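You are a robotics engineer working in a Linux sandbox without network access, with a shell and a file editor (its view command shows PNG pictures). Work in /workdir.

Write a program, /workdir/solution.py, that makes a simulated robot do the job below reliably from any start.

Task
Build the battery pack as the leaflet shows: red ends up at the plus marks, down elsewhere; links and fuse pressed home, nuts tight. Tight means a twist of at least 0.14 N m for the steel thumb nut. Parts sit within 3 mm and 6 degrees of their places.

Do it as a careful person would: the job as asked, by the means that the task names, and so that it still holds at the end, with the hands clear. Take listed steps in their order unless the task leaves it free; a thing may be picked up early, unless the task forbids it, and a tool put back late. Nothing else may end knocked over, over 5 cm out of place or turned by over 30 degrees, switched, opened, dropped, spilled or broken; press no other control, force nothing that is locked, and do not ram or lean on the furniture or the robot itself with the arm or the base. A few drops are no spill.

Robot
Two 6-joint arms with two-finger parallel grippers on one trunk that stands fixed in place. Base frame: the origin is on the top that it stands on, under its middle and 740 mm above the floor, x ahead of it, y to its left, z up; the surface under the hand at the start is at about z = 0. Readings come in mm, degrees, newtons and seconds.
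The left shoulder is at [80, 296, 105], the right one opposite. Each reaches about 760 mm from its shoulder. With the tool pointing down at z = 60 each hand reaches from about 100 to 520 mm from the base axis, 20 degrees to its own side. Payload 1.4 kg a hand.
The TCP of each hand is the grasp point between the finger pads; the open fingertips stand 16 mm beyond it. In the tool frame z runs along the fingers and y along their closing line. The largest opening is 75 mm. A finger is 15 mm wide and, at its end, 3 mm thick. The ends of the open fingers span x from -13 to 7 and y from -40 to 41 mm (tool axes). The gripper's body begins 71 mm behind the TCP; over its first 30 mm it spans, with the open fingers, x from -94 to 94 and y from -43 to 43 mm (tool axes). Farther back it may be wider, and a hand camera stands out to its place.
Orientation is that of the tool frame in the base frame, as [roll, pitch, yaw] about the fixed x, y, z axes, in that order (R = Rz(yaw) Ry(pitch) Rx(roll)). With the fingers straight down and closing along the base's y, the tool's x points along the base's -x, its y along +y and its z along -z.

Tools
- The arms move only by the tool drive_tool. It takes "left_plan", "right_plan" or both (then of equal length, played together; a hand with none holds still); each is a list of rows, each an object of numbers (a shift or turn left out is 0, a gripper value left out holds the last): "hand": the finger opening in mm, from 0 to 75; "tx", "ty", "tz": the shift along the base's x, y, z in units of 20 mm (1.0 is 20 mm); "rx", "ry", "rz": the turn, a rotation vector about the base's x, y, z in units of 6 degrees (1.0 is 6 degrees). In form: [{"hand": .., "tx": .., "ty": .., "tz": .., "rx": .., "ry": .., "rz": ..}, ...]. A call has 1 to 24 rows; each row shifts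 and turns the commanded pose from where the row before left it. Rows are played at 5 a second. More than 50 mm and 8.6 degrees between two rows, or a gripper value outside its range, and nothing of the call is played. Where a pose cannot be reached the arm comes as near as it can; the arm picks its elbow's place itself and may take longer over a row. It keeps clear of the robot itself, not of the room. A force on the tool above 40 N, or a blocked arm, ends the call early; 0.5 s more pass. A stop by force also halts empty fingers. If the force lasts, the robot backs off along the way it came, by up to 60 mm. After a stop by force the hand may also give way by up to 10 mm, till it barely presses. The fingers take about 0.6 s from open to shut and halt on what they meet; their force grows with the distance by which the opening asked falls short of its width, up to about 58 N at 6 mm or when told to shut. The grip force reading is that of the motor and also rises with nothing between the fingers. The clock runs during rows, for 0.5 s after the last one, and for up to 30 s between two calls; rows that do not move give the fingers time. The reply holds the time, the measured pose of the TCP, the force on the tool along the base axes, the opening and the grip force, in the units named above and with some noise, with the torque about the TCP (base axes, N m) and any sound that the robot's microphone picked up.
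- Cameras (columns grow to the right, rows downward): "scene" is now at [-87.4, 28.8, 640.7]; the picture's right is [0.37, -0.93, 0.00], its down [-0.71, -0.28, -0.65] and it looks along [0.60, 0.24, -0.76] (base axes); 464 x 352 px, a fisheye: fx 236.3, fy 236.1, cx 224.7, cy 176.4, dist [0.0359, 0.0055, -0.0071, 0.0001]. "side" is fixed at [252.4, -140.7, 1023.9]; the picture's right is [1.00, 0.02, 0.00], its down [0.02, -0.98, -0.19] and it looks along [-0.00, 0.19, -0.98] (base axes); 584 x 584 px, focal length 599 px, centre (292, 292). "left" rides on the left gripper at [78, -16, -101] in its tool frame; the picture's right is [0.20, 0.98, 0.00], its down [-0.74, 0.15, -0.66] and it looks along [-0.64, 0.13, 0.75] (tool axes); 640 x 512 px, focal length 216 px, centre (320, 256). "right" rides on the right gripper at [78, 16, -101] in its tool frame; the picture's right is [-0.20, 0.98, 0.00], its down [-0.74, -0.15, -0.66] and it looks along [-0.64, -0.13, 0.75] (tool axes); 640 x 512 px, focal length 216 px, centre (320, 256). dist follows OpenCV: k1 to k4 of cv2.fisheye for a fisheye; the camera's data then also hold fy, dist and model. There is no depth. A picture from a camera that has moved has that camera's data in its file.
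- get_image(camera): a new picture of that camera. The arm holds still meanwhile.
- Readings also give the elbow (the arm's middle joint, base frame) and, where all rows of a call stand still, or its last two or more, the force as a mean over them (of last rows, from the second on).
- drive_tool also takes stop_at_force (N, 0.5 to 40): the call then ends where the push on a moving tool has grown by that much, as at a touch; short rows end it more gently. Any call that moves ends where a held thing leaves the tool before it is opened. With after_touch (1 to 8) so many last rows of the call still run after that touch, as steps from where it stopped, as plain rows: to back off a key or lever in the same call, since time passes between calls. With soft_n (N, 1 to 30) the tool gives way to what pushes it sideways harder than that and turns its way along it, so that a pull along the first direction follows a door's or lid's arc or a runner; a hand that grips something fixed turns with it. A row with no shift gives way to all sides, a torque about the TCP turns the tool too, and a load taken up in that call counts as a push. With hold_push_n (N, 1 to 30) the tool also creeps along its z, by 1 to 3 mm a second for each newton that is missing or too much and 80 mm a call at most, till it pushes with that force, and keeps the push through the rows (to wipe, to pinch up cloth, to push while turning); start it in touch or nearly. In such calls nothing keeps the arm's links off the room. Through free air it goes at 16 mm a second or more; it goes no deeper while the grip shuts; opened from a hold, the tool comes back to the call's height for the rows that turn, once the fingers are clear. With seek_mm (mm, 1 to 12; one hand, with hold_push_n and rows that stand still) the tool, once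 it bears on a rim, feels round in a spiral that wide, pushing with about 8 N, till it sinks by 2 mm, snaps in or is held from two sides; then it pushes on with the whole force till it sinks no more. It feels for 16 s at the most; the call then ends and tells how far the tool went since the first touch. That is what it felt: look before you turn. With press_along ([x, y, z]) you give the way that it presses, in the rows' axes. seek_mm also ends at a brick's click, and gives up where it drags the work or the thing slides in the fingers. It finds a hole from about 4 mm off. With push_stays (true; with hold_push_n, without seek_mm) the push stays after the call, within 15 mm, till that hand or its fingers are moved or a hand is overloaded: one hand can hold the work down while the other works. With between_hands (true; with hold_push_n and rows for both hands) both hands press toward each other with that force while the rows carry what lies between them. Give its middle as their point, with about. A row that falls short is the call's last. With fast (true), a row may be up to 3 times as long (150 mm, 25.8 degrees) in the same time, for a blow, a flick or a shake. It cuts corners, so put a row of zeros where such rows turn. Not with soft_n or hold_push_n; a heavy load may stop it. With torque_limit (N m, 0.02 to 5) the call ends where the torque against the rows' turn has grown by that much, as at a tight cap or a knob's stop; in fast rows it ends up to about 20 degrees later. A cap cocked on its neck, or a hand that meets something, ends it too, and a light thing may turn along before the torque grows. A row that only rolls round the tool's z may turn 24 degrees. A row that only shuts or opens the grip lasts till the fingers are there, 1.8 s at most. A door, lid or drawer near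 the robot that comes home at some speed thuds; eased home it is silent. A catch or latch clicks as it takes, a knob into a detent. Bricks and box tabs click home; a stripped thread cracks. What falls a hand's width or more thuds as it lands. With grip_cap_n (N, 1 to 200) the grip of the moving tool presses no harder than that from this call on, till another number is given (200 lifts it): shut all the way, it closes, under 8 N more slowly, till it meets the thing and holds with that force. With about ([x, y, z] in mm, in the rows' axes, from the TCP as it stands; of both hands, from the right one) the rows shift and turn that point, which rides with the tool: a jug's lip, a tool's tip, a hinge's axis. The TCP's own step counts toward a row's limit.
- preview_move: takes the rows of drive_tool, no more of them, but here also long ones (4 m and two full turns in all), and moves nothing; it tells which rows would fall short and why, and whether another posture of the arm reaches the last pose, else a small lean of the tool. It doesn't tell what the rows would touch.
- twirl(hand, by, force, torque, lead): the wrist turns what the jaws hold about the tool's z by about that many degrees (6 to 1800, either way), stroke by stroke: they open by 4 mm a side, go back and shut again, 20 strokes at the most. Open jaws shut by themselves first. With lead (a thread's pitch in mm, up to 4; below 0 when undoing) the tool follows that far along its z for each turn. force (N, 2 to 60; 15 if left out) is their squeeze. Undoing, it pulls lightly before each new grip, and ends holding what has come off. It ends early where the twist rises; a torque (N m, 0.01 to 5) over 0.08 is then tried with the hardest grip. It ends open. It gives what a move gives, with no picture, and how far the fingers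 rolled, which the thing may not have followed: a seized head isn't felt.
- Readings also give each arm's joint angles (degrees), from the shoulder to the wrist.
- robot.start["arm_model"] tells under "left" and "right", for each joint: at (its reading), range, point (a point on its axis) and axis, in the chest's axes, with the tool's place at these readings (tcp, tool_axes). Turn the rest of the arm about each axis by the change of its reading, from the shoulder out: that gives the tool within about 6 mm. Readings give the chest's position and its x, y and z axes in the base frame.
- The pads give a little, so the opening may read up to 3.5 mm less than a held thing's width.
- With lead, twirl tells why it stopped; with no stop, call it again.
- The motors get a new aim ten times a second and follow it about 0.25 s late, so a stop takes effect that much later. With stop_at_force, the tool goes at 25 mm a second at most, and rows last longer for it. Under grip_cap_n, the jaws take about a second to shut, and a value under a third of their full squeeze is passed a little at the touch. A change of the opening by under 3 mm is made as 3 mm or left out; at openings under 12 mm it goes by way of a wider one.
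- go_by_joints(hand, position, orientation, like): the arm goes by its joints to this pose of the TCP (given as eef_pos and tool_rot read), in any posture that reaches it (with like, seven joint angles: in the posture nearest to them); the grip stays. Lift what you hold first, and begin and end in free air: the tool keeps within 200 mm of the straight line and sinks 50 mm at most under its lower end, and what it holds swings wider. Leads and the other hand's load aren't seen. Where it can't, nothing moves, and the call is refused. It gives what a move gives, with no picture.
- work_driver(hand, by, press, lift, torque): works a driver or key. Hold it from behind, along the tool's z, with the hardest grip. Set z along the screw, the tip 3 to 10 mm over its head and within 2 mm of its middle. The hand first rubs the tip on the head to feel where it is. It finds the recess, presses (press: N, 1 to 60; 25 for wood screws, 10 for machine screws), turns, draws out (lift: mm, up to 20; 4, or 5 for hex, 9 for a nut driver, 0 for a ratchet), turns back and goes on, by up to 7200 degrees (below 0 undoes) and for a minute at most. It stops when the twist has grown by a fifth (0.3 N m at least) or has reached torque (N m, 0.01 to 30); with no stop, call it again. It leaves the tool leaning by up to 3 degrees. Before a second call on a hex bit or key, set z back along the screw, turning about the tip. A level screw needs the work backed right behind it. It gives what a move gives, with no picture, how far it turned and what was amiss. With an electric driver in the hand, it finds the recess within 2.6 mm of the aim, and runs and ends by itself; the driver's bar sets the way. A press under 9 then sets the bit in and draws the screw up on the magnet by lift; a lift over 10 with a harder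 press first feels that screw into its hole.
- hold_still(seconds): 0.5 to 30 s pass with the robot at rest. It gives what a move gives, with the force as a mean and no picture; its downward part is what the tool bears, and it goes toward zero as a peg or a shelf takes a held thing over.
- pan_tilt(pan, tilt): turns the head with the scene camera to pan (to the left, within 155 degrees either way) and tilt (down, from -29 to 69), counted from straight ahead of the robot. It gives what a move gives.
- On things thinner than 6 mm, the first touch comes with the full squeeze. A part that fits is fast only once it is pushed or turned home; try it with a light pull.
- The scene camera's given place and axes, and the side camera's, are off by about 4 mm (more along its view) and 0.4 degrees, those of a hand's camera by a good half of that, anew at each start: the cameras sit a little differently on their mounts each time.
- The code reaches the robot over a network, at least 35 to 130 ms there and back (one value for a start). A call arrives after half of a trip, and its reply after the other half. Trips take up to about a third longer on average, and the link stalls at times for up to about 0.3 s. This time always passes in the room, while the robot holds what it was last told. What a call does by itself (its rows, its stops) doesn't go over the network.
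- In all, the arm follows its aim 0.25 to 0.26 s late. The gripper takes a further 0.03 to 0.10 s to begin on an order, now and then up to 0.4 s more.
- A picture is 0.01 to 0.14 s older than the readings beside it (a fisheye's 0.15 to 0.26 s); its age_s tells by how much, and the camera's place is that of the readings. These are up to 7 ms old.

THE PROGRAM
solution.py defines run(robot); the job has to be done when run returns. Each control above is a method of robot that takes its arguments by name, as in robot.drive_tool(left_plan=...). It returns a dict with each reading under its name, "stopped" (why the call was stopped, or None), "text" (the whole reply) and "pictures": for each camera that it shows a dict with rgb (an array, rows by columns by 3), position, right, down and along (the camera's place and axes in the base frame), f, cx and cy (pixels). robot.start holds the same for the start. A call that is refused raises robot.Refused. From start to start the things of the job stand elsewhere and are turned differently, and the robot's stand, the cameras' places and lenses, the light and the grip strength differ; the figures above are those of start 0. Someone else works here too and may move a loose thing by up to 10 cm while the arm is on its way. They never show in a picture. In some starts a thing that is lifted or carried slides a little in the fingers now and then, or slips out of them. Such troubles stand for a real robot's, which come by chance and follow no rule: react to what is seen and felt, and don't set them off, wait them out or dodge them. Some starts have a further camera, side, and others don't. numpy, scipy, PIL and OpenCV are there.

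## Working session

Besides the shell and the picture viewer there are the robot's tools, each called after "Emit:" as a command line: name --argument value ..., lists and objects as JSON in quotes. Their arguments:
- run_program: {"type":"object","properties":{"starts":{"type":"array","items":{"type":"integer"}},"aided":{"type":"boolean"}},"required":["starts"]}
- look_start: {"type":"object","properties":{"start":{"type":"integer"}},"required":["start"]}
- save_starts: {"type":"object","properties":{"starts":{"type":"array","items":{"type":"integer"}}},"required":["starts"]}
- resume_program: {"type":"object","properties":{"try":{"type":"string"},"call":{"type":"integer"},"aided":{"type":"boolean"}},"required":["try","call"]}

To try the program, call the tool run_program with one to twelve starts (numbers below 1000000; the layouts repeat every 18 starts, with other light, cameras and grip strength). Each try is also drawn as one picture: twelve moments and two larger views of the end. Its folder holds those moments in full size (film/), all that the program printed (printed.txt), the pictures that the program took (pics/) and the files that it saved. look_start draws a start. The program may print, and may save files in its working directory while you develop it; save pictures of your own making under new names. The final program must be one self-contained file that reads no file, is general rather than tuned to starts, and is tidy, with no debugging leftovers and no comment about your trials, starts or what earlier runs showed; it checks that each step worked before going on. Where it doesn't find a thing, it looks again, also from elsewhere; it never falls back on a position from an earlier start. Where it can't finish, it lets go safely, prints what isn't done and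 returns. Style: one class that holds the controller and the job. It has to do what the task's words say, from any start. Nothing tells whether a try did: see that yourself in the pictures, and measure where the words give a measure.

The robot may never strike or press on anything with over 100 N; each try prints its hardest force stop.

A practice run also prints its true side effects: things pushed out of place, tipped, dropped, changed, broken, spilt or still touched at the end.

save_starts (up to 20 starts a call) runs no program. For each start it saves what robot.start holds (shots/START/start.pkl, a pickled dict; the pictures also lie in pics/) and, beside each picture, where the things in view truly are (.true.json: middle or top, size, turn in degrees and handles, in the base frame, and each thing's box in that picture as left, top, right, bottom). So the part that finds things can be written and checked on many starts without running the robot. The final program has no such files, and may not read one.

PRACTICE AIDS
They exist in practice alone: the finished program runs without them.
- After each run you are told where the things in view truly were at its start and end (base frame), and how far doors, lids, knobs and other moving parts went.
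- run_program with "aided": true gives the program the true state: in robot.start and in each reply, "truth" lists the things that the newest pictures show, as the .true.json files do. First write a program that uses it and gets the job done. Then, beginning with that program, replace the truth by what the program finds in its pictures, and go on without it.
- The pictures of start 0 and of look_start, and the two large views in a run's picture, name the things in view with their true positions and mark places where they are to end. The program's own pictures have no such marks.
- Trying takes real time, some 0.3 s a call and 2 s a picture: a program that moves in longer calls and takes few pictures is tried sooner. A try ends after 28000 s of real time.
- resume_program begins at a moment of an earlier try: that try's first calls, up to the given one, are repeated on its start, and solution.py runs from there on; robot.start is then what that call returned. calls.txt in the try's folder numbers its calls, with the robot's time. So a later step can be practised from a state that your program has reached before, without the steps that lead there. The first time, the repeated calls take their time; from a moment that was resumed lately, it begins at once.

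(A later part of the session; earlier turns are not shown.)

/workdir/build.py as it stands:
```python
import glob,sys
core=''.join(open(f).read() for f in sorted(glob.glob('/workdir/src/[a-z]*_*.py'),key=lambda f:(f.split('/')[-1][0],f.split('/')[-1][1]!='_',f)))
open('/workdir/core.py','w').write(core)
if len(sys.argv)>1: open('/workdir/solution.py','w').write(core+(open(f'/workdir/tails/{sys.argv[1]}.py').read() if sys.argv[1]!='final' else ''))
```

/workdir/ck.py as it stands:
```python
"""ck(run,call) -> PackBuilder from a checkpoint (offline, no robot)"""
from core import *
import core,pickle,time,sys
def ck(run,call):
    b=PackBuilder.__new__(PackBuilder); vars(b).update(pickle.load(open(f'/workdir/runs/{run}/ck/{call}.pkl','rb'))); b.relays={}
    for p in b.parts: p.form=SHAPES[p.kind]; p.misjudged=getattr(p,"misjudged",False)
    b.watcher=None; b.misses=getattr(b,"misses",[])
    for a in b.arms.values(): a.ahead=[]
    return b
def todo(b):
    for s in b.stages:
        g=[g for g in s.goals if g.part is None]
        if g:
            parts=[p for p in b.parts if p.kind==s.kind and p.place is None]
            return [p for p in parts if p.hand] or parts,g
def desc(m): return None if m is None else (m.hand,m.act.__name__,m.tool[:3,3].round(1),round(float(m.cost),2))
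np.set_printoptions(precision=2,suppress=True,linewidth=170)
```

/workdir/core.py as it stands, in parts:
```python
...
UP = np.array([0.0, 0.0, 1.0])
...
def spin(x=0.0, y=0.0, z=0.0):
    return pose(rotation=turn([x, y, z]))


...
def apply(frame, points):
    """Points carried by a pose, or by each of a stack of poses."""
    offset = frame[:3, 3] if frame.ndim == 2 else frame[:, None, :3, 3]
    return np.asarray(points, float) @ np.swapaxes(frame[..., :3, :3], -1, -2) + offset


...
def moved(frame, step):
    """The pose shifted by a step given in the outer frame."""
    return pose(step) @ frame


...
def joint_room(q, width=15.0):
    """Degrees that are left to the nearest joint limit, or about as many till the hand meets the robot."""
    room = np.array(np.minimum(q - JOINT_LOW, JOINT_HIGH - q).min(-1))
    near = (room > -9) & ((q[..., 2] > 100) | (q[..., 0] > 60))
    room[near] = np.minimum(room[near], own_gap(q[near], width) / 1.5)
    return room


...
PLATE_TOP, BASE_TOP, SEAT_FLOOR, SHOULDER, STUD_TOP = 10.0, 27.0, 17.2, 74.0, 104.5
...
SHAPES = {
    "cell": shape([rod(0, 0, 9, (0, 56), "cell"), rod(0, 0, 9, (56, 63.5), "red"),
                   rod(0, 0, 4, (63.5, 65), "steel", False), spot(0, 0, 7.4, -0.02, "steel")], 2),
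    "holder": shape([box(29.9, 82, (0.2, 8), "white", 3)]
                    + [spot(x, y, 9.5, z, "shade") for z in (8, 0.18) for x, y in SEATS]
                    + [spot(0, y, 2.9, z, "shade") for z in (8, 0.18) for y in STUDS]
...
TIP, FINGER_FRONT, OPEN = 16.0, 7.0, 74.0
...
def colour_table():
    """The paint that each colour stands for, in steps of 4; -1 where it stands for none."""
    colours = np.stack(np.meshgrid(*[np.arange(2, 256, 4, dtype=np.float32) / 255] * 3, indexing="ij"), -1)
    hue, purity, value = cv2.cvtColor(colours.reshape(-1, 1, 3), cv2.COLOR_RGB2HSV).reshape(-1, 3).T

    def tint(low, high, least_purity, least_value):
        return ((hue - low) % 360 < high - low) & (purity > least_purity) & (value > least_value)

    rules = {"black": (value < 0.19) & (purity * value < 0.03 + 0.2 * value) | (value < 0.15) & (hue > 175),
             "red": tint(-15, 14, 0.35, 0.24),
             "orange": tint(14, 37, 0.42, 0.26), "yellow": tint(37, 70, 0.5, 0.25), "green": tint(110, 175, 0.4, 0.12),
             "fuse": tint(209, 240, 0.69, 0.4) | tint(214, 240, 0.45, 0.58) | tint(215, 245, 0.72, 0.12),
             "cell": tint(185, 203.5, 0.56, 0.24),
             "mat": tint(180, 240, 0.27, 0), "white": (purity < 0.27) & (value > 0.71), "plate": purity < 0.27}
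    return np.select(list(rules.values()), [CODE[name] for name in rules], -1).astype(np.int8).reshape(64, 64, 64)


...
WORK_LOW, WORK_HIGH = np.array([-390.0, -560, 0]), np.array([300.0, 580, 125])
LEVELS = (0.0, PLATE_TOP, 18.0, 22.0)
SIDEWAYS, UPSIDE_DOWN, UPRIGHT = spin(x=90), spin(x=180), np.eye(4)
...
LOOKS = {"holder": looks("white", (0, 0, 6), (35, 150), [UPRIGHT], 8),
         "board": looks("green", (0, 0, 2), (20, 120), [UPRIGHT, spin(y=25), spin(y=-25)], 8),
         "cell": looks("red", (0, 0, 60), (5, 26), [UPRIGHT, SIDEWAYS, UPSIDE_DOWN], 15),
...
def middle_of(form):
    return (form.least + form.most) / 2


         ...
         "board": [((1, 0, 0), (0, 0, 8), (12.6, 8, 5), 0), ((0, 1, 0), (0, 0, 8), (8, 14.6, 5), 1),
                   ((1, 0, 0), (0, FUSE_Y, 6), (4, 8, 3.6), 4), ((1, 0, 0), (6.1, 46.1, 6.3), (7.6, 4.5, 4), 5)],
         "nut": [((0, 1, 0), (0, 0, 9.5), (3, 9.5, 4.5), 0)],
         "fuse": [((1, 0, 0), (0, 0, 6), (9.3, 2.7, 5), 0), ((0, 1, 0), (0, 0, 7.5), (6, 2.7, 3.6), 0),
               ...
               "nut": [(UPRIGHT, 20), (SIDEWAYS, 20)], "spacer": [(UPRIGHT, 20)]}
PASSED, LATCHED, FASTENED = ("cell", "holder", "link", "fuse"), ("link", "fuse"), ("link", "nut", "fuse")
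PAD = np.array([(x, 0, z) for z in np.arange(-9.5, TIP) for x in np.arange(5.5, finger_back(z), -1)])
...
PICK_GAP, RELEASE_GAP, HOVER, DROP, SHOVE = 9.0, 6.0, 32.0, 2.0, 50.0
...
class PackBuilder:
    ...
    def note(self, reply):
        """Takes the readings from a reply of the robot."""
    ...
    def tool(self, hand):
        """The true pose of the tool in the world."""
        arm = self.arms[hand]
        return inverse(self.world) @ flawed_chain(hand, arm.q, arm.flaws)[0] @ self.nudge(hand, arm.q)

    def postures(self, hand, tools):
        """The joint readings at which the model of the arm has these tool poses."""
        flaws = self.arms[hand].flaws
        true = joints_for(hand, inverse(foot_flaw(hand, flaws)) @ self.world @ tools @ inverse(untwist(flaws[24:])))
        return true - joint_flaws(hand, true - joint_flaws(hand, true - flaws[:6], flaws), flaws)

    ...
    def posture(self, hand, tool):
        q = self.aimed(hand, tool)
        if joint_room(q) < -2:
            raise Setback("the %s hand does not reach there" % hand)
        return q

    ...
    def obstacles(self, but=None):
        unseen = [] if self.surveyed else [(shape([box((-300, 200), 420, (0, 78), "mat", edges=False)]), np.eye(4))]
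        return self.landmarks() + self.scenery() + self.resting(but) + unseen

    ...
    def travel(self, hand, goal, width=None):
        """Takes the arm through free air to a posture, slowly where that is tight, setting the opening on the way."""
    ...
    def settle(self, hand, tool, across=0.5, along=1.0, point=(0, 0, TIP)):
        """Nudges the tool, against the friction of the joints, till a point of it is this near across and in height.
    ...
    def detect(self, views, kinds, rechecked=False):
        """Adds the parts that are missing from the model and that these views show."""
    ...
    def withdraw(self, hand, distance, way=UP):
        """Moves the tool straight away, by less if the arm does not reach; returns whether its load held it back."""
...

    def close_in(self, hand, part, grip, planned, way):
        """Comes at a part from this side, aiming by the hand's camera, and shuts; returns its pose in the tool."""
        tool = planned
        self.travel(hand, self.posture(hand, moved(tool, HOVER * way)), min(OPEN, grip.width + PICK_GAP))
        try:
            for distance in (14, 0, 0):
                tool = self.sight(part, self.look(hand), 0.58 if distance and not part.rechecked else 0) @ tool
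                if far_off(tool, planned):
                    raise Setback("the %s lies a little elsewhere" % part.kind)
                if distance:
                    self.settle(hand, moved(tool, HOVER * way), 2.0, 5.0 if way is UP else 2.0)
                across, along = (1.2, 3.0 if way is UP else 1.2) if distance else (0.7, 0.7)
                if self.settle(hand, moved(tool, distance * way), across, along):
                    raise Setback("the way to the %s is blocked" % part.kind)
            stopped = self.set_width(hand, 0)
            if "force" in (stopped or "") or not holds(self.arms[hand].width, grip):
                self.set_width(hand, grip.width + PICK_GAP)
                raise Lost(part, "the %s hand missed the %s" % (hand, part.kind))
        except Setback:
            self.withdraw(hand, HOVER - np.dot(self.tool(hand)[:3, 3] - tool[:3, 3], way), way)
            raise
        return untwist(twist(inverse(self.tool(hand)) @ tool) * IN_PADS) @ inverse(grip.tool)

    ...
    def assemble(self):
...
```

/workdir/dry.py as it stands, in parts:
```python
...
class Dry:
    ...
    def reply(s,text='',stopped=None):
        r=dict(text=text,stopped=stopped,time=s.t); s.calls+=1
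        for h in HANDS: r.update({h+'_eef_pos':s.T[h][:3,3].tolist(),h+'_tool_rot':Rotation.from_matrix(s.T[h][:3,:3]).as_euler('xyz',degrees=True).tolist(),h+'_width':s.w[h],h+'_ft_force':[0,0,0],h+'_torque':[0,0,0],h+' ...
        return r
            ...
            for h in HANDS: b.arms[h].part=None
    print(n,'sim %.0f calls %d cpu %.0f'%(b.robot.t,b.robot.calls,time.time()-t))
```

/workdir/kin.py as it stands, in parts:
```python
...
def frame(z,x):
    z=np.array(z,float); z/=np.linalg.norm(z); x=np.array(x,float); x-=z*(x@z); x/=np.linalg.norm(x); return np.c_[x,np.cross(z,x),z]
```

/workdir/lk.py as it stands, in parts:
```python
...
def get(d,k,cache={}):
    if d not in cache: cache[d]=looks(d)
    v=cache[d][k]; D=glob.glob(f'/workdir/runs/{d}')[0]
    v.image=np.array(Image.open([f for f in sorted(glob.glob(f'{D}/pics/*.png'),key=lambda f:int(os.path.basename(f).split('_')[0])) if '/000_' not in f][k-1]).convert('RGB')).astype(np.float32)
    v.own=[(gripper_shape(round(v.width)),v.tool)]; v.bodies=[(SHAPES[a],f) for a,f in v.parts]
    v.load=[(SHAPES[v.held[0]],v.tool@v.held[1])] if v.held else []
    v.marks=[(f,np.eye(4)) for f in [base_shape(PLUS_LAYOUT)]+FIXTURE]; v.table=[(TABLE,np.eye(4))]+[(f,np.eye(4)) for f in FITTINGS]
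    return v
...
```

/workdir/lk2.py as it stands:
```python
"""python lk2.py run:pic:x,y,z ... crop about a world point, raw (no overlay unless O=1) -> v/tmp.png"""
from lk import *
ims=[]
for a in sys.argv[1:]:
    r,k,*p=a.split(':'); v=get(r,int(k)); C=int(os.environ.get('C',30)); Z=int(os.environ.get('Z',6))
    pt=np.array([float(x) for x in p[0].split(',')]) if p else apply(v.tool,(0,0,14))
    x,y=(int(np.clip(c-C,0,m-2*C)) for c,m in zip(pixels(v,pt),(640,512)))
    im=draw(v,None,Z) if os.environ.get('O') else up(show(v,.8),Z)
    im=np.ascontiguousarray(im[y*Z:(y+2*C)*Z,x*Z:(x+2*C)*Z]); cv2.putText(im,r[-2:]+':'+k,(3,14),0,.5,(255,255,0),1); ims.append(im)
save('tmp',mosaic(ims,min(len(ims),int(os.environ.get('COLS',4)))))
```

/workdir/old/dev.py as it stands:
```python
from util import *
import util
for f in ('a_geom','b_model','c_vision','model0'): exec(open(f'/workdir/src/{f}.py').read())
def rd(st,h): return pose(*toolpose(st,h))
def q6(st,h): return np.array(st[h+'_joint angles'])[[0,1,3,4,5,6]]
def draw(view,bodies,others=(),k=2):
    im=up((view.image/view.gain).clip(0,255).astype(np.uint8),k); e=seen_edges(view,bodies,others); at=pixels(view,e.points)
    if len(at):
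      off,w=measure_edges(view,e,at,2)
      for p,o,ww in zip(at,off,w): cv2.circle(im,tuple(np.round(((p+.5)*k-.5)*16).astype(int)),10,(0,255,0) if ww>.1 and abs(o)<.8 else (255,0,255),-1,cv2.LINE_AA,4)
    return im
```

```bash
cd /workdir && mkdir -p old/src039 && cp src/*.py old/src039/ && cat > /tmp/x.py <<'E'
import sys; sys.path.insert(0,'/workdir'); from ed import *
sub('c_vision','''"red": tint(-15, 14, 0.35, 0.24),
             "orange": tint(14, 37, 0.42, 0.26), "yellow": tint(37, 70, 0.5, 0.25), "green": tint(110, 175, 0.4, 0.12),
''','''"red": tint(-15, 14, 0.35, 0.24), "orange": tint(14, 37, 0.42, 0.26), "yellow": tint(37, 70, 0.5, 0.25),
             "green": tint(110, 175, 0.4, 0.12) | tint(44, 60, 0.3, 0.42) & (purity < 0.45),
''')
sub('c_vision','''-1 where it stands for none."""''','''-1 where it stands for none.

    The pale underside of the board counts as its green.
    """''')
sub('c2_','''[UPRIGHT, spin(y=25), spin(y=-25)], 8),''','''[UPRIGHT, UPSIDE_DOWN, spin(y=25), spin(y=-25)], 8),''')
sub('c2_','LEVELS = (0.0, PLATE_TOP, 18.0, 22.0)','LEVELS = (0.0, PLATE_TOP, 18.0, 22.0, SHOULDER + 8, SHOULDER + 23.6)')
sub('d_','''((1, 0, 0), (6.1, 46.1, 6.3), (7.6, 4.5, 4), 5)],''','''((1, 0, 0), (6.1, 46.1, 6.3), (7.6, 4.5, 4), 5)]
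         + [((1, 0, 0), (0, y, 0.8), (20, 8, 2.5), 2) for y in (-32, 32)],''')
sub('d_','''PASSED, LATCHED, FASTENED = ("cell", "holder", "link", "fuse"),''','''PASSED, LATCHED, FASTENED = ("cell", "holder", "link", "board", "fuse"),''')
sub('e4_','''    def close_in(self, hand, part, grip, planned, way):''','''    def safe_height(self, hand, tool, width):
        """The height over a pose at which the open hand, brought there by its joints alone, will meet nothing."""
        heights = np.arange(HOVER, 3 * HOVER, 8)
        q = self.postures(hand, np.array([moved(tool, height * UP) for height in heights]))
        gaps = np.minimum(self.gaps(hand, q, width, self.obstacles()), 7)
        return heights[np.argmax(gaps * np.cumprod((gaps > 0.5) & (joint_room(q, width) > 2)))]

    def close_in(self, hand, part, grip, planned, way):''')
sub('e4_','''        tool = planned
        self.travel(hand, self.posture(hand, moved(tool, HOVER * way)), min(OPEN, grip.width + PICK_GAP))
''','''        tool, width = planned, min(OPEN, grip.width + PICK_GAP)
        hover = self.safe_height(hand, tool, width) if way is UP else HOVER
        self.travel(hand, self.posture(hand, moved(tool, hover * way)), width)
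''')
sub('e4_','self.settle(hand, moved(tool, HOVER * way), 2.0,','self.settle(hand, moved(tool, hover * way), 2.0,')
sub('e4_','self.withdraw(hand, HOVER - np.dot(self.tool(hand)','self.withdraw(hand, hover - np.dot(self.tool(hand)')
E
python /tmp/x.py && python build.py && cat > t45.py <<'E'
"""python t45.py run ck kind first-last ... : detect from saved looks"""
from lk import *
from ck import ck,todo,desc
def redo(run,call,kind,pics):
    b=ck(run,call)
    for a in b.arms.values(): a.part=None
    b.parts=[p for p in b.parts if not (p.kind==kind and p.hand)]
    views=[get(run,k) for k in pics]; m=len(b.parts); t=time.process_time()
    b.detect(views,[kind],rechecked=True)
    print(run,len(pics),[(apply(p.frame,middle_of(p.form)).round(1),int(np.degrees(np.arccos(np.clip(p.frame[2,2],-1,1)))),p.frame[:2,1].round(2),p.flat,p.doubtful) for p in b.parts[m:]],'%.0fs'%(time.process_time()-t))
    return b
if __name__=='__main__':
    for r in sys.argv[4:]:
        a,z=map(int,r.split('-')); b=redo(sys.argv[1],int(sys.argv[2]),sys.argv[3],range(a,z+1))
E
grep -n "== call.* board" runs/039_start147/out.txt runs/039_start150/out.txt | head; grep -n "== call.* spacer" runs/039_start155/out.txt | head -8; sed -n '1036,1074p' runs/039_start155/out.txt | grep -o "look [0-9]*" | sed -n '1p;$p'
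```

```text
runs/039_start147/out.txt:1141:== call 1267 t=1759 board 1 cpu 273 MB 333
runs/039_start147/out.txt:1152:== call 1279 t=1790 board 1 cpu 279 MB 333
runs/039_start147/out.txt:1177:== call 1309 t=1836 board 1 cpu 287 MB 333
runs/039_start147/out.txt:1193:== call 1321 t=1856 board 1 cpu 292 MB 333
runs/039_start147/out.txt:1215:== call 1352 t=1936 board 1 cpu 308 MB 333
runs/039_start147/out.txt:1231:== call 1363 t=1949 board 1 cpu 310 MB 333
runs/039_start147/out.txt:1274:== call 1442 t=2128 board 1 cpu 338 MB 457
runs/039_start150/out.txt:934:== call 1073 t=1307 board 1 cpu 171 MB 333
runs/039_start150/out.txt:943:== call 1079 t=1319 board 1 cpu 179 MB 333
runs/039_start150/out.txt:958:== call 1090 t=1338 board 1 cpu 182 MB 333
973:== call 995 t=1439 spacer 2 cpu 189 MB 333
988:== call 1007 t=1457 spacer 2 cpu 193 MB 333
1016:== call 1036 t=1482 spacer 1 cpu 196 MB 333
1031:== call 1048 t=1493 spacer 1 cpu 197 MB 333
1074:== call 1126 t=1667 spacer 1 cpu 235 MB 449
1094:== call 1145 t=1711 spacer 1 cpu 240 MB 449
1147:== call 1243 t=1929 spacer 1 cpu 276 MB 449
1171:== call 1289 t=2035 spacer 1 cpu 291 MB 449
look 366
look 396
```

```bash
cd /workdir && (python t45.py 039_start147 1363 board 447-457 447-477; python t45.py 039_start155 1048 spacer 366-368 366-376 366-396) & (cd /workdir; python t45.py 039_start150 1090 board 355-365 355-385); wait; sed -n '1141,1192p' runs/039_start147/out.txt | cut -c1-150 | grep -v "^  look"
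```

```text
039_start150 11 [(array([89. , -9.1, 18.4]), 176, array([-0.03,  1.  ]), False, np.False_)] 7s
039_start150 31 [(array([88.9, -9. , 18.8]), 175, array([ 0.03, -1.  ]), False, np.False_)] 12s
039_start147 11 [(array([76.3, 23.3, 17.7]), 179, array([0.14, 0.99]), False, np.False_)] 15s
039_start147 31 [(array([76.4, 23.2, 17.8]), 179, array([0.14, 0.99]), False, np.False_)] 14s
039_start155 3 [(array([  4.7, -79.8,  89.1]), 0, array([-0.01,  1.  ]), True, False)] 1s
039_start155 11 [(array([  4.9, -80. ,  89. ]), 0, array([0.32, 0.95]), True, False)] 8s
039_start155 31 [(array([-109.7,   58.1,   15.6]), 90, array([-0. ,  0.1]), True, False)] 12s
== call 1267 t=1759 board 1 cpu 273 MB 333
 plan 2.6s ('right', 'pick', 'tilt', 14, '[112.8 40.8 32.4]', 'cost 10.0', 'w29 awkward')
   sight board NO e0.50/174 o0.55 moved [0.0 -0.2 -0.0] 0.7deg ERR [-3.0 0.8 2.2]
Trying anew: the board is not seen as it was thought to lie.
   standing 3 WRONG board e0.05/188 o0.01 BAD [-0.0 0.1 -0.2] 0.2deg 
 detect 3 views 2s bo[117 42 7]t
   TRUE [([119, 42, 14], 21)] EST [([120, 42, 14], 22)]
== call 1279 t=1790 board 1 cpu 279 MB 333
 plan 5.1s ('right', 'shove', 'tilt', 11, '[117.1 -52.7 18.5]', 'cost inf', False)
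   settle 2 [-0.5 -1.6 -0.9] -> [0.6 0.3 -0.3] 0.1deg
   settle 1 [0.7 -1.0 19.7] -> [0.5 0.0 0.6] 0.1deg
   settle 2 [0.3 -0.1 13.4] -> [1.1 0.5 -0.5] 0.3deg
   settle 1 [0.9 -9.2 -0.1] -> [0.8 -0.5 0.5] 0.5deg
   settle 1 [0.8 -10.4 0.9] -> [0.1 -1.0 0.7] 0.4deg
   settle 2 [0.2 -10.7 1.0] -> [0.4 -1.1 0.1] 0.4deg
   settle 2 [0.5 -11.1 0.6] -> [0.5 0.1 0.2] 0.4deg
   settle 1 [0.6 -9.4 0.1] -> [0.5 0.9 -0.4] 0.3deg
Trying anew: the board had to be pushed out of its spot.
   standing 3 WRONG board e0.03/82 o0.00 BAD [-0.0 -0.0 0.2] 0.3deg 
 detect 3 views 1s bo[135 89 0]
   TRUE [([125, 66, 13], 19), ([128, 77, 13], 19), ([135, 89, 7], 0)] EST [([135, 89, 7], 0)]
== call 1309 t=1836 board 1 cpu 287 MB 333
 plan 3.3s ('right', 'pick', 'tilt', 19, '[133.5 89.8 20.8]', 'cost 3.4', 'w25 awkward')
   sight board OK e0.89/223 o0.59 moved [0.1 -0.3 0.0] 0.1deg ERR [0.4 -0.2 -0.0]
   settle 1 [-1.2 2.7 2.0] -> [-0.6 -0.6 -1.6] 0.3deg
   settle 1 [-0.6 -0.6 16.4] -> [-0.1 -0.5 0.2] 0.4deg
   sight board OK e0.88/193 o0.53 moved [-0.1 -0.1 0.0] 0.1deg ERR [0.3 -0.3 -0.0]
   settle 1 [-0.4 -0.5 15.0] -> [0.5 -0.5 0.2] 0.3deg
   sight board OK e0.87/178 o0.54 moved [0.0 0.0 0.0] 0.1deg ERR [0.3 -0.3 0.0]
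   drive 1318 {} 0.0 1.3s went [0.2 0.3 -0.3] F [0.2 0.7 3.6] w25.3 g54
   load e0.47/149 o0.52 slip [-0.4 -0.0 -0.0 -0.0 0.5 -0.0] w25.3 at [136.8 88.5 0.8] z [-7.2 0.8] yaw -5.2 ERR [-0.1 -0.4 0.6]
   load e0.44/162 o0.53 slip [-0.0 0.0 0.0 -0.0 0.0 0.0] w25.3 at [137.4 88.7 28.2] z [-7.0 1.0] yaw -5.2 ERR [0.6 -1.2 1.0]
```

```bash
cd /workdir && sed -n '/^FIXTURE/,/^SHAPES/p' src/b2_things.py | cut -c1-140 | head -50; cat > /tmp/x.py <<'E'
import sys; sys.path.insert(0,'/workdir')
from t45 import *
import core
o=core.best_fit
def bf(kind,*a):
    f=o(kind,*a)
    if f is not None: print('  ',apply(f.frame,middle_of(SHAPES[kind])).round(),f.flat,'e%.2f/%d o%.2f m%.2f'%(f.score,f.count,f.overlap,f.merit))
    return f
core.best_fit=bf
redo('039_start155',1048,'spacer',range(366,397))
E
python /tmp/x.py
```

```text
FIXTURE = [
    shape([box((-129.6, 109.4), 269.5, (6.9, 9.9), "plate", 6),
           box((-129, 109), 269, (0, 7), "shade", edges=False)], 5),
    shape([box((-102.1, 82.1), (162.8, 247.2), (PLATE_TOP, 22), "black", 4)], 4),
    shape([box((-93, -71), (y - 7, y + 7), (PLATE_TOP, 18), "black", 1) for y in (-130, -168, -206, -244)]
          + [box((-2, 10), (-245, -219), (PLATE_TOP, 18), "black", 1)], 2.5)]
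FITTINGS = [
    shape([solid for y in STUDS for solid in (rod(0, y, 5.2, (BASE_TOP, SHOULDER), "steel", False),
                                              rod(0, y, 2.5, (SHOULDER, STUD_TOP), "steel", False))]),
    shape([rod(x, y, 2, (PLATE_TOP, 16), "steel", False) for x in (24, -20) for y in (-136, -176)]),
    shape([box(x, (y - 2.8, y + 2.8), (PLATE_TOP, 17.9), "black", edges=False)
           for x in ((63.5, 96.5), (-116, -68)) for y in (-49.2, 49.2)])]
TABLE = shape([box((-400, 400), (-900, 595), (-30, 0), "mat", edges=False)])
ROOM = [shape([box((52, 420), (268, 600), (335, 520), "paper", edges=False)]),
        shape([box((390, 420), 900, (0, 900), "paper", edges=False)]),
        shape([box((-90, 60), (-565, -372), (0, 35), "yellow", edges=False)]),
        shape([box((-330, 400), (-900, -610), (0, 70), "green", edges=False)])]
LEAFLET = shape([box((0, 6), 215, (0, 320), "paper", edges=False)])
STAND = shape([rod(0, 0, 52, (0, 30), "hand", False), rod(0, 0, 34, (30, 700), "hand", False)]
              + [box((24, 96), (y - 105, y + 105), (-1, 0.2), "hand", edges=False) for y in (-300, 300)]
              + [rod(60, y, 44, (0, 70), "hand", False) for y in (-300, 300)]
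              + [rod(66, y, 58, (70, 145), "hand", False) for y in (-300, 300)])

SHAPES = {
   [-92. -58.  16.] True e0.39/141 o0.61 m0.53
   [-92. -58.  16.] True e0.39/140 o0.60 m0.53
   [-85.  60.  16.] True e0.27/149 o0.53 m0.43
   [-85.  58.  16.] True e0.36/143 o0.51 m0.47
   [-81. -58.  13.] False e0.62/110 o0.60 m0.53
   [-81. -58.  13.] False e0.58/114 o0.61 m0.52
   [55. -6. 16.] True e0.22/94 o0.65 m0.46
   [ 55. -13.  16.] True e0.19/87 o0.66 m0.45
   [-75.  58.  14.] False e0.69/120 o0.59 m0.56
   [-75.  59.  14.] False e0.69/113 o0.58 m0.56
   [-96.  60.  16.] True e0.28/154 o0.56 m0.45
   [-96.  58.  16.] True e0.43/134 o0.56 m0.52
   [-109.   60.   16.] True e0.42/172 o0.59 m0.54
   [-110.   58.   16.] True e0.52/152 o0.57 m0.58
   [ 53. -47.  24.] True e0.18/193 o0.55 m0.39
   [ 55. -27.  16.] True e0.19/84 o0.66 m0.46
   [ 183. -147.   24.] True e0.32/145 o0.48 m0.43
   [48. 63. 24.] True e0.27/120 o0.65 m0.49
   [45. 61. 17.] True e0.32/98 o0.69 m0.53
039_start155 31 [(array([-109.7,   58.1,   15.6]), 90, array([-0. ,  0.1]), True, False)] 11s
```

```bash
cd /workdir && cat > t46.py <<'E'
"""dry: go on from a re-detection"""
from t45 import *
import core
cases=dict(a=('039_start147',1363,'board',range(447,458)),b=('039_start150',1090,'board',range(355,366)),c=('039_start155',1048,'spacer',range(366,369)))
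bs=[(redo(*cases[k]),cases[k][2]) for k in sys.argv[1]]
from dry import *
for b,kind in bs:
    b.robot=Dry(b); b.note(b.robot.reply()); b.barred=[]; b.stages=[s for s in b.stages if s.kind==kind]; t=time.process_time()
    try: b.assemble()
    except Skip: print('SKIP')
    print('   cpu %.0f'%(time.process_time()-t))
E
python t46.py ac & python t46.py b; wait
```

```text
039_start150 11 [(array([89. , -9.1, 18.4]), 176, array([-0.03,  1.  ]), False, np.False_)] 7s
Lp23(6) Lx87(4) R>35(-0) The battery pack is built.
   cpu 6
039_start147 11 [(array([76.3, 23.3, 17.7]), 179, array([0.14, 0.99]), False, np.False_)] 14s
039_start155 3 [(array([  4.7, -79.8,  89.1]), 0, array([-0.01,  1.  ]), True, False)] 0s
Lp39(6) Lx-84(4) R>-10(0) The battery pack is built.
   cpu 11
Lp19(2) L>19(1) The battery pack is built.
   cpu 3
```

```bash
cd /workdir && sed -n '1292,1420p' runs/039_start144/out.txt | cut -c1-160 | grep -v "settle"
```

```text
   TRUE [([-93, -116, 122], 22), ([-125, 353, 179], 13), ([-125, 354, 179], 13)] EST [([-60, -103, 19], 179)]
== call 1845 t=3394 link 3 cpu 421 MB 380
 plan 0.2s ('right', 'pick', 'tilt', -10, '[-59.7 -104.0 27.8]', 'cost 5.1', 'w13')
  look 649 r sure 0.71/146 [-1.1 0.9 -0.4 -0.1 0.0 0.2] tcp [-57.6 -103.9 61.5]
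   sight link OK e0.64/101 o0.70 moved [-0.2 -0.4 0.0] 0.7deg ERR [-0.3 -0.4 0.0]
  look 650 r sure 0.70/140 [0.5 0.4 0.4 -0.0 0.1 -0.2] tcp [-60.8 -103.8 41.7]
   sight link OK e0.72/76 o0.76 moved [0.0 -0.1 0.0] 0.1deg ERR [-0.2 -0.6 0.0]
  look 651 r sure 0.70/143 [0.1 0.7 0.4 -0.1 0.0 -0.0] tcp [-60.0 -104.4 26.7]
   sight link OK e0.65/84 o0.74 moved [0.1 0.0 -0.0] 0.0deg ERR [-0.2 -0.5 0.0]
   drive 1863 {} 0.0 1.1s went [-0.8 -1.1 -1.0] F [-1.3 -0.5 0.8] w11.9 g58
  look 652 r sure 0.73/147 [0.8 0.4 -0.2 -0.0 0.0 -0.1] tcp [-60.4 -105.1 27.3]
   load e0.56/39 o0.71 slip [-0.3 -0.0 -0.2 0.0 0.0 -0.0] w11.9 at [-61.3 -103.5 20.4] z [-0.2 -0.1] yaw 114.9 ERR [-0.3 0.5 0.5]
  look 653 r sure 0.72/171 [-0.7 0.8 0.2 -0.0 0.1 0.0] tcp [-59.5 -105.6 58.3]
   load e0.72/39 o0.69 slip [-0.1 -0.0 -0.1 0.0 0.0 -0.0] w11.9 at [-60.3 -104.1 51.4] z [-0.2 0.0] yaw 114.8 ERR [-0.3 -0.1 0.5]
== call 1866 t=3417 link 3 cpu 423 MB 380
 plan 0.3s ('right', 'hand_over', 'tilt', 94, '[-67.9 1.2 165.1]', 'cost 4.2', 'w48')
  look 654 r sure 0.76/202 [-0.7 0.3 -0.7 0.0 0.2 -0.1] tcp [-66.6 -0.0 165.1]
   load e0.46/38 o0.37 slip [-0.0 0.0 0.0 -0.0 -0.0 0.0] w11.9 at [-66.6 7.0 165.2] z [10.3 55.6] yaw 162.9 ERR [-0.5 -0.1 0.3]
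  look 655 l sure 0.68/295 [-0.1 -0.5 -0.5 0.1 -0.1 -0.0] tcp [-64.1 55.4 180.8]
   sight link OK e0.31/49 o0.20 BAD moved [0.2 -0.1 0.2] 0.0deg ERR [-0.5 -0.1 0.3]
  look 656 l sure 0.65/232 [-0.1 -0.0 0.7 0.0 0.2 -0.0] tcp [-65.3 37.3 176.2]
   sight link OK e0.00/46 o0.00 BAD moved [-0.0 0.0 -0.0] 0.0deg ERR [-0.5 -0.1 0.3]
  look 657 l sure 0.67/218 [-0.4 -0.5 -0.5 0.2 -0.1 -0.1] tcp [-63.6 26.8 169.2]
   sight link OK e0.00/51 o0.00 BAD moved [-0.0 0.0 -0.0] 0.0deg ERR [-1.5 3.9 5.3]
   drive 1888 {} 0.0 1.0s went [0.0 -0.0 0.5] F [-2.5 13.9 1.8] w0.0 g45
   drive 1889 {} 56.6 5.7s went [-0.2 -0.4 -0.0] F [-3.3 17.3 0.8] w2.8 g0
Trying anew: the left hand missed the link.
== call 1890 t=3458 link 3 cpu 426 MB 380
 plan 0.3s ('right', 'hand_over', 'tilt', 88, '[-88.5 -8.5 169.7]', 'cost 4.2', 'w48')
  look 658 r sure 0.79/218 [-0.2 0.9 -0.7 -0.0 0.0 -0.2] tcp [-88.0 -8.8 174.0]
   load e0.77/39 o0.45 slip [-0.0 0.0 0.0 -0.0 -0.0 0.0] w11.9 at [-88.0 -1.8 173.6] z [8.8 56.2] yaw 164.0 ERR [-0.9 -0.9 -0.3]
  look 659 l sure 0.51/298 [-2.3 0.0 3.8 -0.1 0.5 -0.5] tcp [-86.6 44.6 183.9]
   sight link OK e0.02/49 o0.00 BAD moved [0.0 0.0 -0.0] 0.0deg ERR [-0.9 -0.9 -0.3]
  look 660 l sure 0.52/294 [2.7 0.3 -2.2 -0.1 0.2 0.6] tcp [-90.1 31.8 184.3]
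   sight link OK e0.00/47 o0.00 BAD moved [-0.0 -0.0 0.0] 0.0deg ERR [-0.9 -0.9 -0.3]
  look 661 l sure 0.55/278 [-1.8 -0.5 -0.3 0.2 -0.4 0.1] tcp [-84.7 18.2 175.0]
   sight link OK e0.01/52 o0.01 BAD moved [-0.0 -0.0 0.0] 0.0deg ERR [-3.9 4.1 5.7]
   drive 1910 {} 0.0 1.0s went [-2.8 -2.6 7.7] F [-2.4 14.3 -0.1] w0.0 g43
   drive 1911 {} 56.6 6.1s went [0.5 0.0 -0.3] F [2.0 14.5 0.3] w1.8 g0
Trying anew: the left hand missed the link.
== call 1912 t=3487 link 3 cpu 428 MB 380
 plan 0.3s ('right', 'hand_over', 'tilt', 95, '[-126.5 6.2 205.9]', 'cost 4.2', 'w48')
  look 662 r sure 0.90/168 [-0.2 1.2 -0.7 0.0 0.1 -0.3] tcp [-129.2 4.8 208.0]
   load e0.71/39 o0.46 slip [-0.0 0.0 0.0 -0.0 -0.0 0.0] w11.9 at [-129.6 11.8 208.4] z [7.6 55.7] yaw 163.9 ERR [-0.4 -0.3 0.6]
  look 663 l UNSURE 0.45/103 [-0.1 -0.5 0.2 0.0 0.1 0.0] tcp [-129.9 57.8 228.2]
   sight link OK e0.26/48 o0.06 BAD moved [0.4 0.2 0.1] 0.0deg ERR [-0.4 -1.3 0.6]
  look 664 l sure 0.50/117 [0.0 -1.0 -0.1 -0.0 0.1 0.0] tcp [-128.3 43.0 220.3]
   sight link OK e0.02/49 o0.04 BAD moved [0.1 0.0 0.0] 0.0deg ERR [-1.4 -1.3 0.6]
Trying anew: the way to the link is blocked.
== call 1926 t=3511 link 3 cpu 430 MB 380
 plan 0.3s ('right', 'hand_over', 'tilt', 93, '[-58.4 -16.7 185.3]', 'cost 4.2', 'w48')
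  look 665 r sure 0.78/216 [1.0 0.9 1.1 -0.1 0.3 -0.1] tcp [-58.9 -14.7 188.4]
   load e0.86/39 o0.54 slip [-0.0 0.0 -0.0 -0.0 -0.0 0.0] w11.9 at [-57.8 -7.7 188.7] z [20.6 53.0] yaw 156.1 ERR [-0.5 0.1 -0.2]
  look 666 l sure 0.65/76 [-0.0 -0.3 -0.2 0.1 0.0 0.0] tcp [-45.9 38.9 206.8]
   sight link OK e0.20/49 o0.06 BAD moved [-0.0 -0.2 0.2] 0.0deg ERR [-0.5 0.1 -0.2]
  look 667 l sure 0.61/60 [0.6 0.6 0.8 -0.3 0.2 -0.0] tcp [-49.0 21.1 199.3]
   sight link OK e0.01/49 o0.00 BAD moved [0.0 0.0 -0.0] 0.0deg ERR [-0.5 0.1 -0.2]
  look 668 l UNSURE 0.58/49 [-0.2 -0.8 -0.2 0.0 0.0 0.1] tcp [-50.1 10.3 192.8]
   sight link OK e0.03/52 o0.00 BAD moved [-0.0 0.0 -0.0] 0.0deg ERR [0.5 4.1 4.8]
   drive 1944 {} 0.0 1.0s went [0.8 -0.6 0.1] F [-1.2 10.3 0.2] w0.0 g41
   drive 1945 {} 56.6 5.6s went [0.4 -0.4 1.0] F [-1.0 12.1 0.0] w1.0 g0
Trying anew: the left hand missed the link.
== call 1946 t=3538 link 3 cpu 432 MB 380
 plan 0.3s ('right', 'hand_over', 'tilt', 94, '[-150.2 10.5 181.8]', 'cost 4.2', 'w48')
  look 669 r sure 0.97/125 [-0.6 0.3 -0.7 0.0 -0.1 -0.2] tcp [-149.7 10.9 186.2]
   load e0.73/39 o0.28 slip [-0.0 -0.0 -0.0 0.0 0.0 -0.0] w11.9 at [-149.2 17.9 186.5] z [10.6 54.6] yaw 147.1 ERR [-0.0 -0.2 -0.3]
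  look 670 l UNSURE 0.36/272 [0.1 -0.3 0.4 0.0 0.1 -0.0] tcp [-151.0 66.1 205.9]
   sight link OK e0.13/50 o0.15 BAD moved [0.2 0.1 0.0] 0.0deg ERR [-0.0 -0.2 -0.3]
  look 671 l UNSURE 0.49/121 [0.3 -0.8 -0.4 0.2 -0.0 0.0] tcp [-148.5 49.8 197.5]
   sight link OK e0.08/49 o0.10 BAD moved [0.2 0.1 0.1] 0.0deg ERR [-0.0 -0.2 -0.3]
  look 672 l UNSURE 0.49/102 [-0.0 -0.2 0.1 -0.0 0.1 -0.0] tcp [-148.1 35.7 194.9]
   sight link OK e0.01/50 o0.00 BAD moved [0.0 0.0 -0.0] 0.0deg ERR [-2.0 2.8 9.7]
   drive 1967 {} 0.0 0.8s went [0.1 -0.0 -0.1] F [-2.2 6.9 1.2] w0.0 g44
   drive 1968 {} 56.6 5.6s went [-0.1 0.2 0.4] F [2.2 7.6 2.0] w3.1 g0
Trying anew: the left hand missed the link.
== call 1969 t=3572 link 3 cpu 435 MB 380
 plan 0.3s ('right', 'hand_over', 'tilt', 94, '[-71.0 40.3 220.8]', 'cost 4.2', 'w48')
  look 673 r sure 0.97/150 [-0.6 -0.3 -0.8 0.1 -0.1 -0.2] tcp [-68.7 42.4 223.4]
   load e0.58/38 o0.42 slip [-0.0 0.0 -0.0 -0.0 -0.0 0.0] w11.9 at [-68.9 49.4 223.8] z [10.0 55.7] yaw 165.1 ERR [-0.7 -0.7 -0.1]
  look 674 l UNSURE 0.36/195 [0.2 -0.1 0.5 -0.0 0.1 0.2] tcp [-66.2 96.8 241.4]
   sight link OK e0.18/49 o0.10 BAD moved [0.4 0.0 -0.0] 0.0deg ERR [-0.7 -0.7 -0.1]
  look 675 l UNSURE 0.19/172 [-0.0 -0.1 0.1 0.2 0.0 -0.1] tcp [-67.3 81.1 234.4]
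   sight link OK e0.23/47 o0.12 BAD moved [0.3 -0.1 0.2] 0.0deg ERR [-0.7 -0.7 -0.1]
  look 676 l UNSURE 0.30/124 [0.1 -0.4 0.1 0.0 0.1 0.0] tcp [-66.5 68.4 228.4]
   sight link OK e0.14/50 o0.08 BAD moved [-0.4 -0.1 -0.1] 0.0deg ERR [-1.7 4.3 4.9]
   drive 1981 {} 0.0 2.0s went [0.1 -0.1 -0.3] F [-1.6 11.3 -0.1] w0.0 g45
   drive 1982 {} 56.6 6.5s went [0.1 -0.1 0.4] F [-4.7 12.4 -0.1] w2.4 g0
Trying anew: the left hand missed the link.
== call 1983 t=3599 link 3 cpu 438 MB 380
 plan 0.3s ('right', 'hand_over', 'tilt', 90, '[-122.1 17.3 141.2]', 'cost 4.2', 'w48')
  look 677 r sure 0.70/345 [-0.7 1.4 -0.1 0.1 0.0 -0.2] tcp [-123.2 14.5 143.9]
   load e0.39/37 o0.36 slip [-0.0 0.0 -0.0 -0.0 0.0 -0.0] w11.9 at [-122.9 21.5 143.8] z [13.4 55.4] yaw 162.0 ERR [-0.7 -0.6 -0.1]
  look 678 l UNSURE 0.33/114 [0.1 -0.5 0.6 0.1 0.1 -0.0] tcp [-117.3 70.4 163.2]
   sight link OK e0.24/49 o0.11 BAD moved [0.5 0.0 0.0] 0.0deg ERR [-0.7 -0.6 -0.1]
  look 679 l UNSURE 0.47/88 [0.2 -0.2 0.0 0.2 0.1 0.1] tcp [-119.5 52.9 152.2]
   sight link OK e0.11/48 o0.21 BAD moved [0.3 -0.1 0.3] 0.0deg ERR [-0.7 -0.6 -0.1]
  look 680 l UNSURE 0.40/58 [-0.1 -0.3 0.1 -0.0 0.2 -0.0] tcp [-118.9 39.8 149.8]
   sight link OK e0.09/50 o0.02 BAD moved [0.3 0.3 -0.2] 0.1deg ERR [-0.7 3.4 7.9]
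   drive 2002 {} 0.0 1.3s went [-0.1 -0.1 0.1] F [-0.1 6.3 1.0] w0.0 g44
   drive 2003 {} 56.6 5.6s went [0.5 0.0 -0.3] F [3.0 10.4 1.4] w5.2 g0
Trying anew: the left hand missed the link.
== call 2004 t=3631 link 3 cpu 440 MB 380
 plan 0.3s ('right', 'hand_over', 'tilt', 83, '[-128.2 -31.9 230.1]', 'cost 4.2', 'w48')
```

```bash
cd /workdir && O=1 C=110 Z=2 COLS=3 python lk2.py 039_start144:654 039_start144:655 039_start144:656 039_start144:657 039_start144:666 039_start144:667
```

```text
(no output)
```

View /workdir/v/tmp.png

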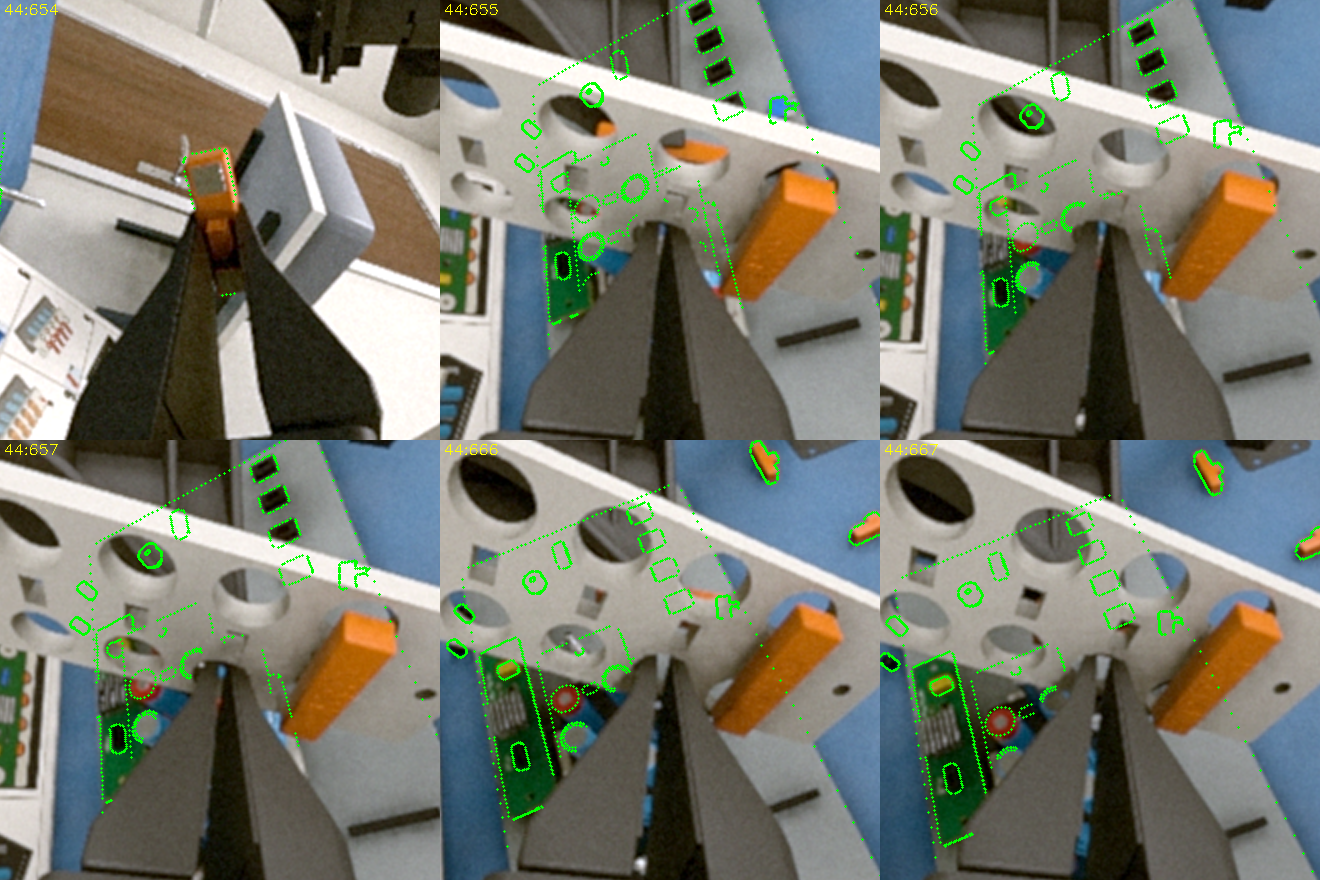

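```bash
cd /workdir && sed -n '1210,1256p' runs/039_start144/out.txt | cut -c1-160
```

```text
   load e0.85/66 o0.72 slip [0.0 0.0 0.0 -0.0 0.0 0.0] w46.9 at [18.3 -317.4 38.0] z [56.2 -10.3] yaw 79.6 ERR [-0.8 -0.5 0.1]
== call 1736 t=3198 link 3 cpu 400 MB 380
 plan 0.5s ('right', 'hand_over', 'tilt', 49, '[-131.4 -145.6 115.1]', 'cost 3.9', 'w13')
   drive 1738 {} 0.0 1.2s went [-0.4 0.2 0.4] F [1.4 0.7 0.7] w0.0 g45
   FORCED DROP link [  -7. -272.   61.] w 0.0
Trying anew: the link is not in the right hand.
  look 619 r sure 0.80/150 [-0.0 0.3 -0.4 -0.1 0.0 0.0] tcp [18.6 -279.6 88.8]
  look 620 r sure 0.74/294 [-0.8 0.5 0.1 0.2 -0.1 -0.1] tcp [35.7 -287.3 71.4]
  look 621 r sure 0.62/353 [-0.1 0.7 0.3 -0.0 0.0 -0.2] tcp [23.7 -308.7 62.3]
   standing 3 right link e0.61/51 o0.70 FAR [-0.0 0.0 3.2] 1.0deg 
== call 1744 t=3208 link 0 cpu 401
 FASTEN
  look 622 l sure 0.85/413 [0.1 -0.5 -0.1 0.0 -0.0 0.0] tcp [-1.7 13.3 140.4]
   drive 1748 {} 0.0 1.2s went [0.2 0.3 -0.5] F [-2.4 3.0 -1.3] w0.0 g44
   settle 3 [-4.0 -0.3 17.5] -> [0.5 0.2 -0.7] 0.2deg
  look 623 l sure 0.83/389 [-0.2 0.2 0.6 -0.0 0.1 -0.1] tcp [3.3 14.4 121.2]
   settle 5 [0.8 0.3 4.8] -> [0.5 -0.0 -0.2] 0.2deg
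  look 624 l sure 0.82/376 [0.2 -0.6 -0.3 -0.0 -0.0 0.1] tcp [2.8 13.4 116.5]
   drive 1760 {'hold_push_n': 30} None 3.0s went [-1.4 1.0 -24.2] F [-0.3 1.2 28.5] w0.0 g44
   drive 1761 {'hold_push_n': 3} None 1.5s went [1.4 -1.2 7.6] F [-3.9 2.8 6.6] w0.0 g44
   settle 2 [-12.9 -0.0 0.8] -> [-0.1 -0.1 0.5] 0.3deg
  look 625 l sure 0.81/364 [-0.3 0.1 0.0 0.1 0.0 -0.1] tcp [15.7 14.1 123.0]
   settle 2 [0.2 0.0 6.6] -> [-0.2 0.2 -0.4] 0.2deg
  look 626 l sure 0.80/370 [-0.0 0.1 0.6 -0.1 0.1 -0.0] tcp [15.5 14.2 115.4]
   drive 1770 {'hold_push_n': 22} None 3.0s went [-1.2 0.6 -28.9] F [-0.2 0.6 21.4] w0.0 g45
   drive 1771 {'hold_push_n': 3} None 1.5s went [0.3 -0.4 1.8] F [-4.6 3.5 6.1] w0.0 g44
   settle 6 [25.4 -0.1 -13.1] -> [0.0 -0.6 0.2] 0.2deg
  look 627 l sure 0.77/430 [0.5 -0.4 -0.4 0.1 0.0 0.0] tcp [-11.0 13.1 122.9]
   settle 2 [-0.5 -1.0 6.4] -> [0.2 0.1 0.8] 0.2deg
  look 628 l sure 0.78/406 [0.5 -0.6 -0.1 0.1 0.0 0.1] tcp [-10.7 13.5 117.3]
   drive 1784 {'hold_push_n': 22} None 3.0s went [-0.0 0.2 -1.0] F [-1.7 0.0 22.1] w0.0 g44
   drive 1785 {'hold_push_n': 3} None 1.4s went [0.1 -1.3 2.0] F [1.8 -1.2 9.6] w0.0 g44
  look 629 l sure 0.75/450 [-0.4 0.2 0.3 0.1 0.1 -0.2] tcp [-9.5 14.6 143.4]
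   standing 1 WRONG link e0.06/82 o0.00 BAD [-0.0 0.1 0.0] 0.0deg 
Trying anew: the link does not sit in its place.
  look 630 l sure 0.76/466 [-0.6 0.3 0.0 0.0 0.1 -0.0] tcp [30.2 8.7 137.0]
  look 631 l UNSURE 0.38/280 [0.5 0.0 0.4 -0.1 0.1 -0.0] tcp [31.1 11.8 133.7]
  look 632 l sure 0.77/461 [-0.9 0.5 0.7 0.1 0.2 0.2] tcp [-33.3 -18.6 123.6]
   standing 3 WRONG link e0.07/214 o0.00 BAD [0.0 0.0 -0.0] 0.0deg 
   standing 3 WRONG link e0.05/221 o0.03 BAD [0.0 -0.0 0.0] 0.1deg 
   standing 3 WRONG link e0.02/235 o0.03 BAD [-0.0 0.0 -0.0] 0.0deg 
 detect 3 views 3s li[-1 -281 16]t
   TRUE [([34, 39, 140], 6), ([53, 31, 124], 18), ([-11, -40, 127], 21)] EST [([0, -280, 16], 84)]
== call 1794 t=3272 link 3 cpu 409 MB 380
 plan 0.2s ('right', 'pick', 'tilt', 23, '[2.4 -283.5 27.2]', 'cost 5.9', 'w48')
  look 633 r sure 0.68/262 [-0.3 0.6 -0.3 0.1 -0.0 -0.0] tcp [0.8 -285.8 60.1]
   sight link OK e0.70/101 o0.81 FAR moved [-1.4 -4.8 -0.1] 0.6deg ERR [-3.3 -0.2 2.6]
```

```bash
cd /workdir && for s in 145 147 149 150 153 155 158 159 161; do echo "== $s"; grep -n "Trying anew" runs/039_start$s/out.txt | grep -v "is not in the" | sed 's/Trying anew: //; s/the //g' | awk -F: '{ if ($2!=p) printf "%s:%s |", $1,$2; else printf "+"; p=$2 }' | cut -c1-700; echo; done
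```

```text
== 145
296:no clear way for left hand. |486:holder had to be pushed out of its spot. |699:link is not seen as it was thought to lie. |

== 147
1145:board is not seen as it was thought to lie. |1170:board had to be pushed out of its spot. |1297:a board had to be looked for again. |

== 149
649:link was left as it hung. |948:spacer is not seen as it was thought to lie. |973:spacer had to be pushed out of its spot. |

== 150
343:cell is not seen as it was thought to lie. |936:no way to handle board. |1024:a board had to be looked for again. |

== 153
1204:a nut had to be looked for again. |1207:no way to handle nut. |+1278:a nut had to be looked for again. |1281:no way to handle nut. |+++++1704:fuse does not sit in its place. |

== 155
692:link was left as it hung. |1087:left hand missed spacer. |1108:right hand missed spacer. |1170:a spacer had to be looked for again. |+1197:no way to handle spacer. |1249:left hand missed spacer. |1280:right hand missed spacer. |1309:left hand missed spacer. |1357:spacer had to be pushed out of its spot. |1398:no way to handle spacer. |

== 158
398:a cell had to be looked for again. |741:link is not seen as it was thought to lie. |860:spacer is not seen as it was thought to lie. |1142:way to nut is blocked. |

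== 159
1064:nut has slid in right hand. |

== 161
273:way to cell is blocked. |671:link is not seen as it was thought to lie. |1182:fuse is not seen as it was thought to lie. |
```

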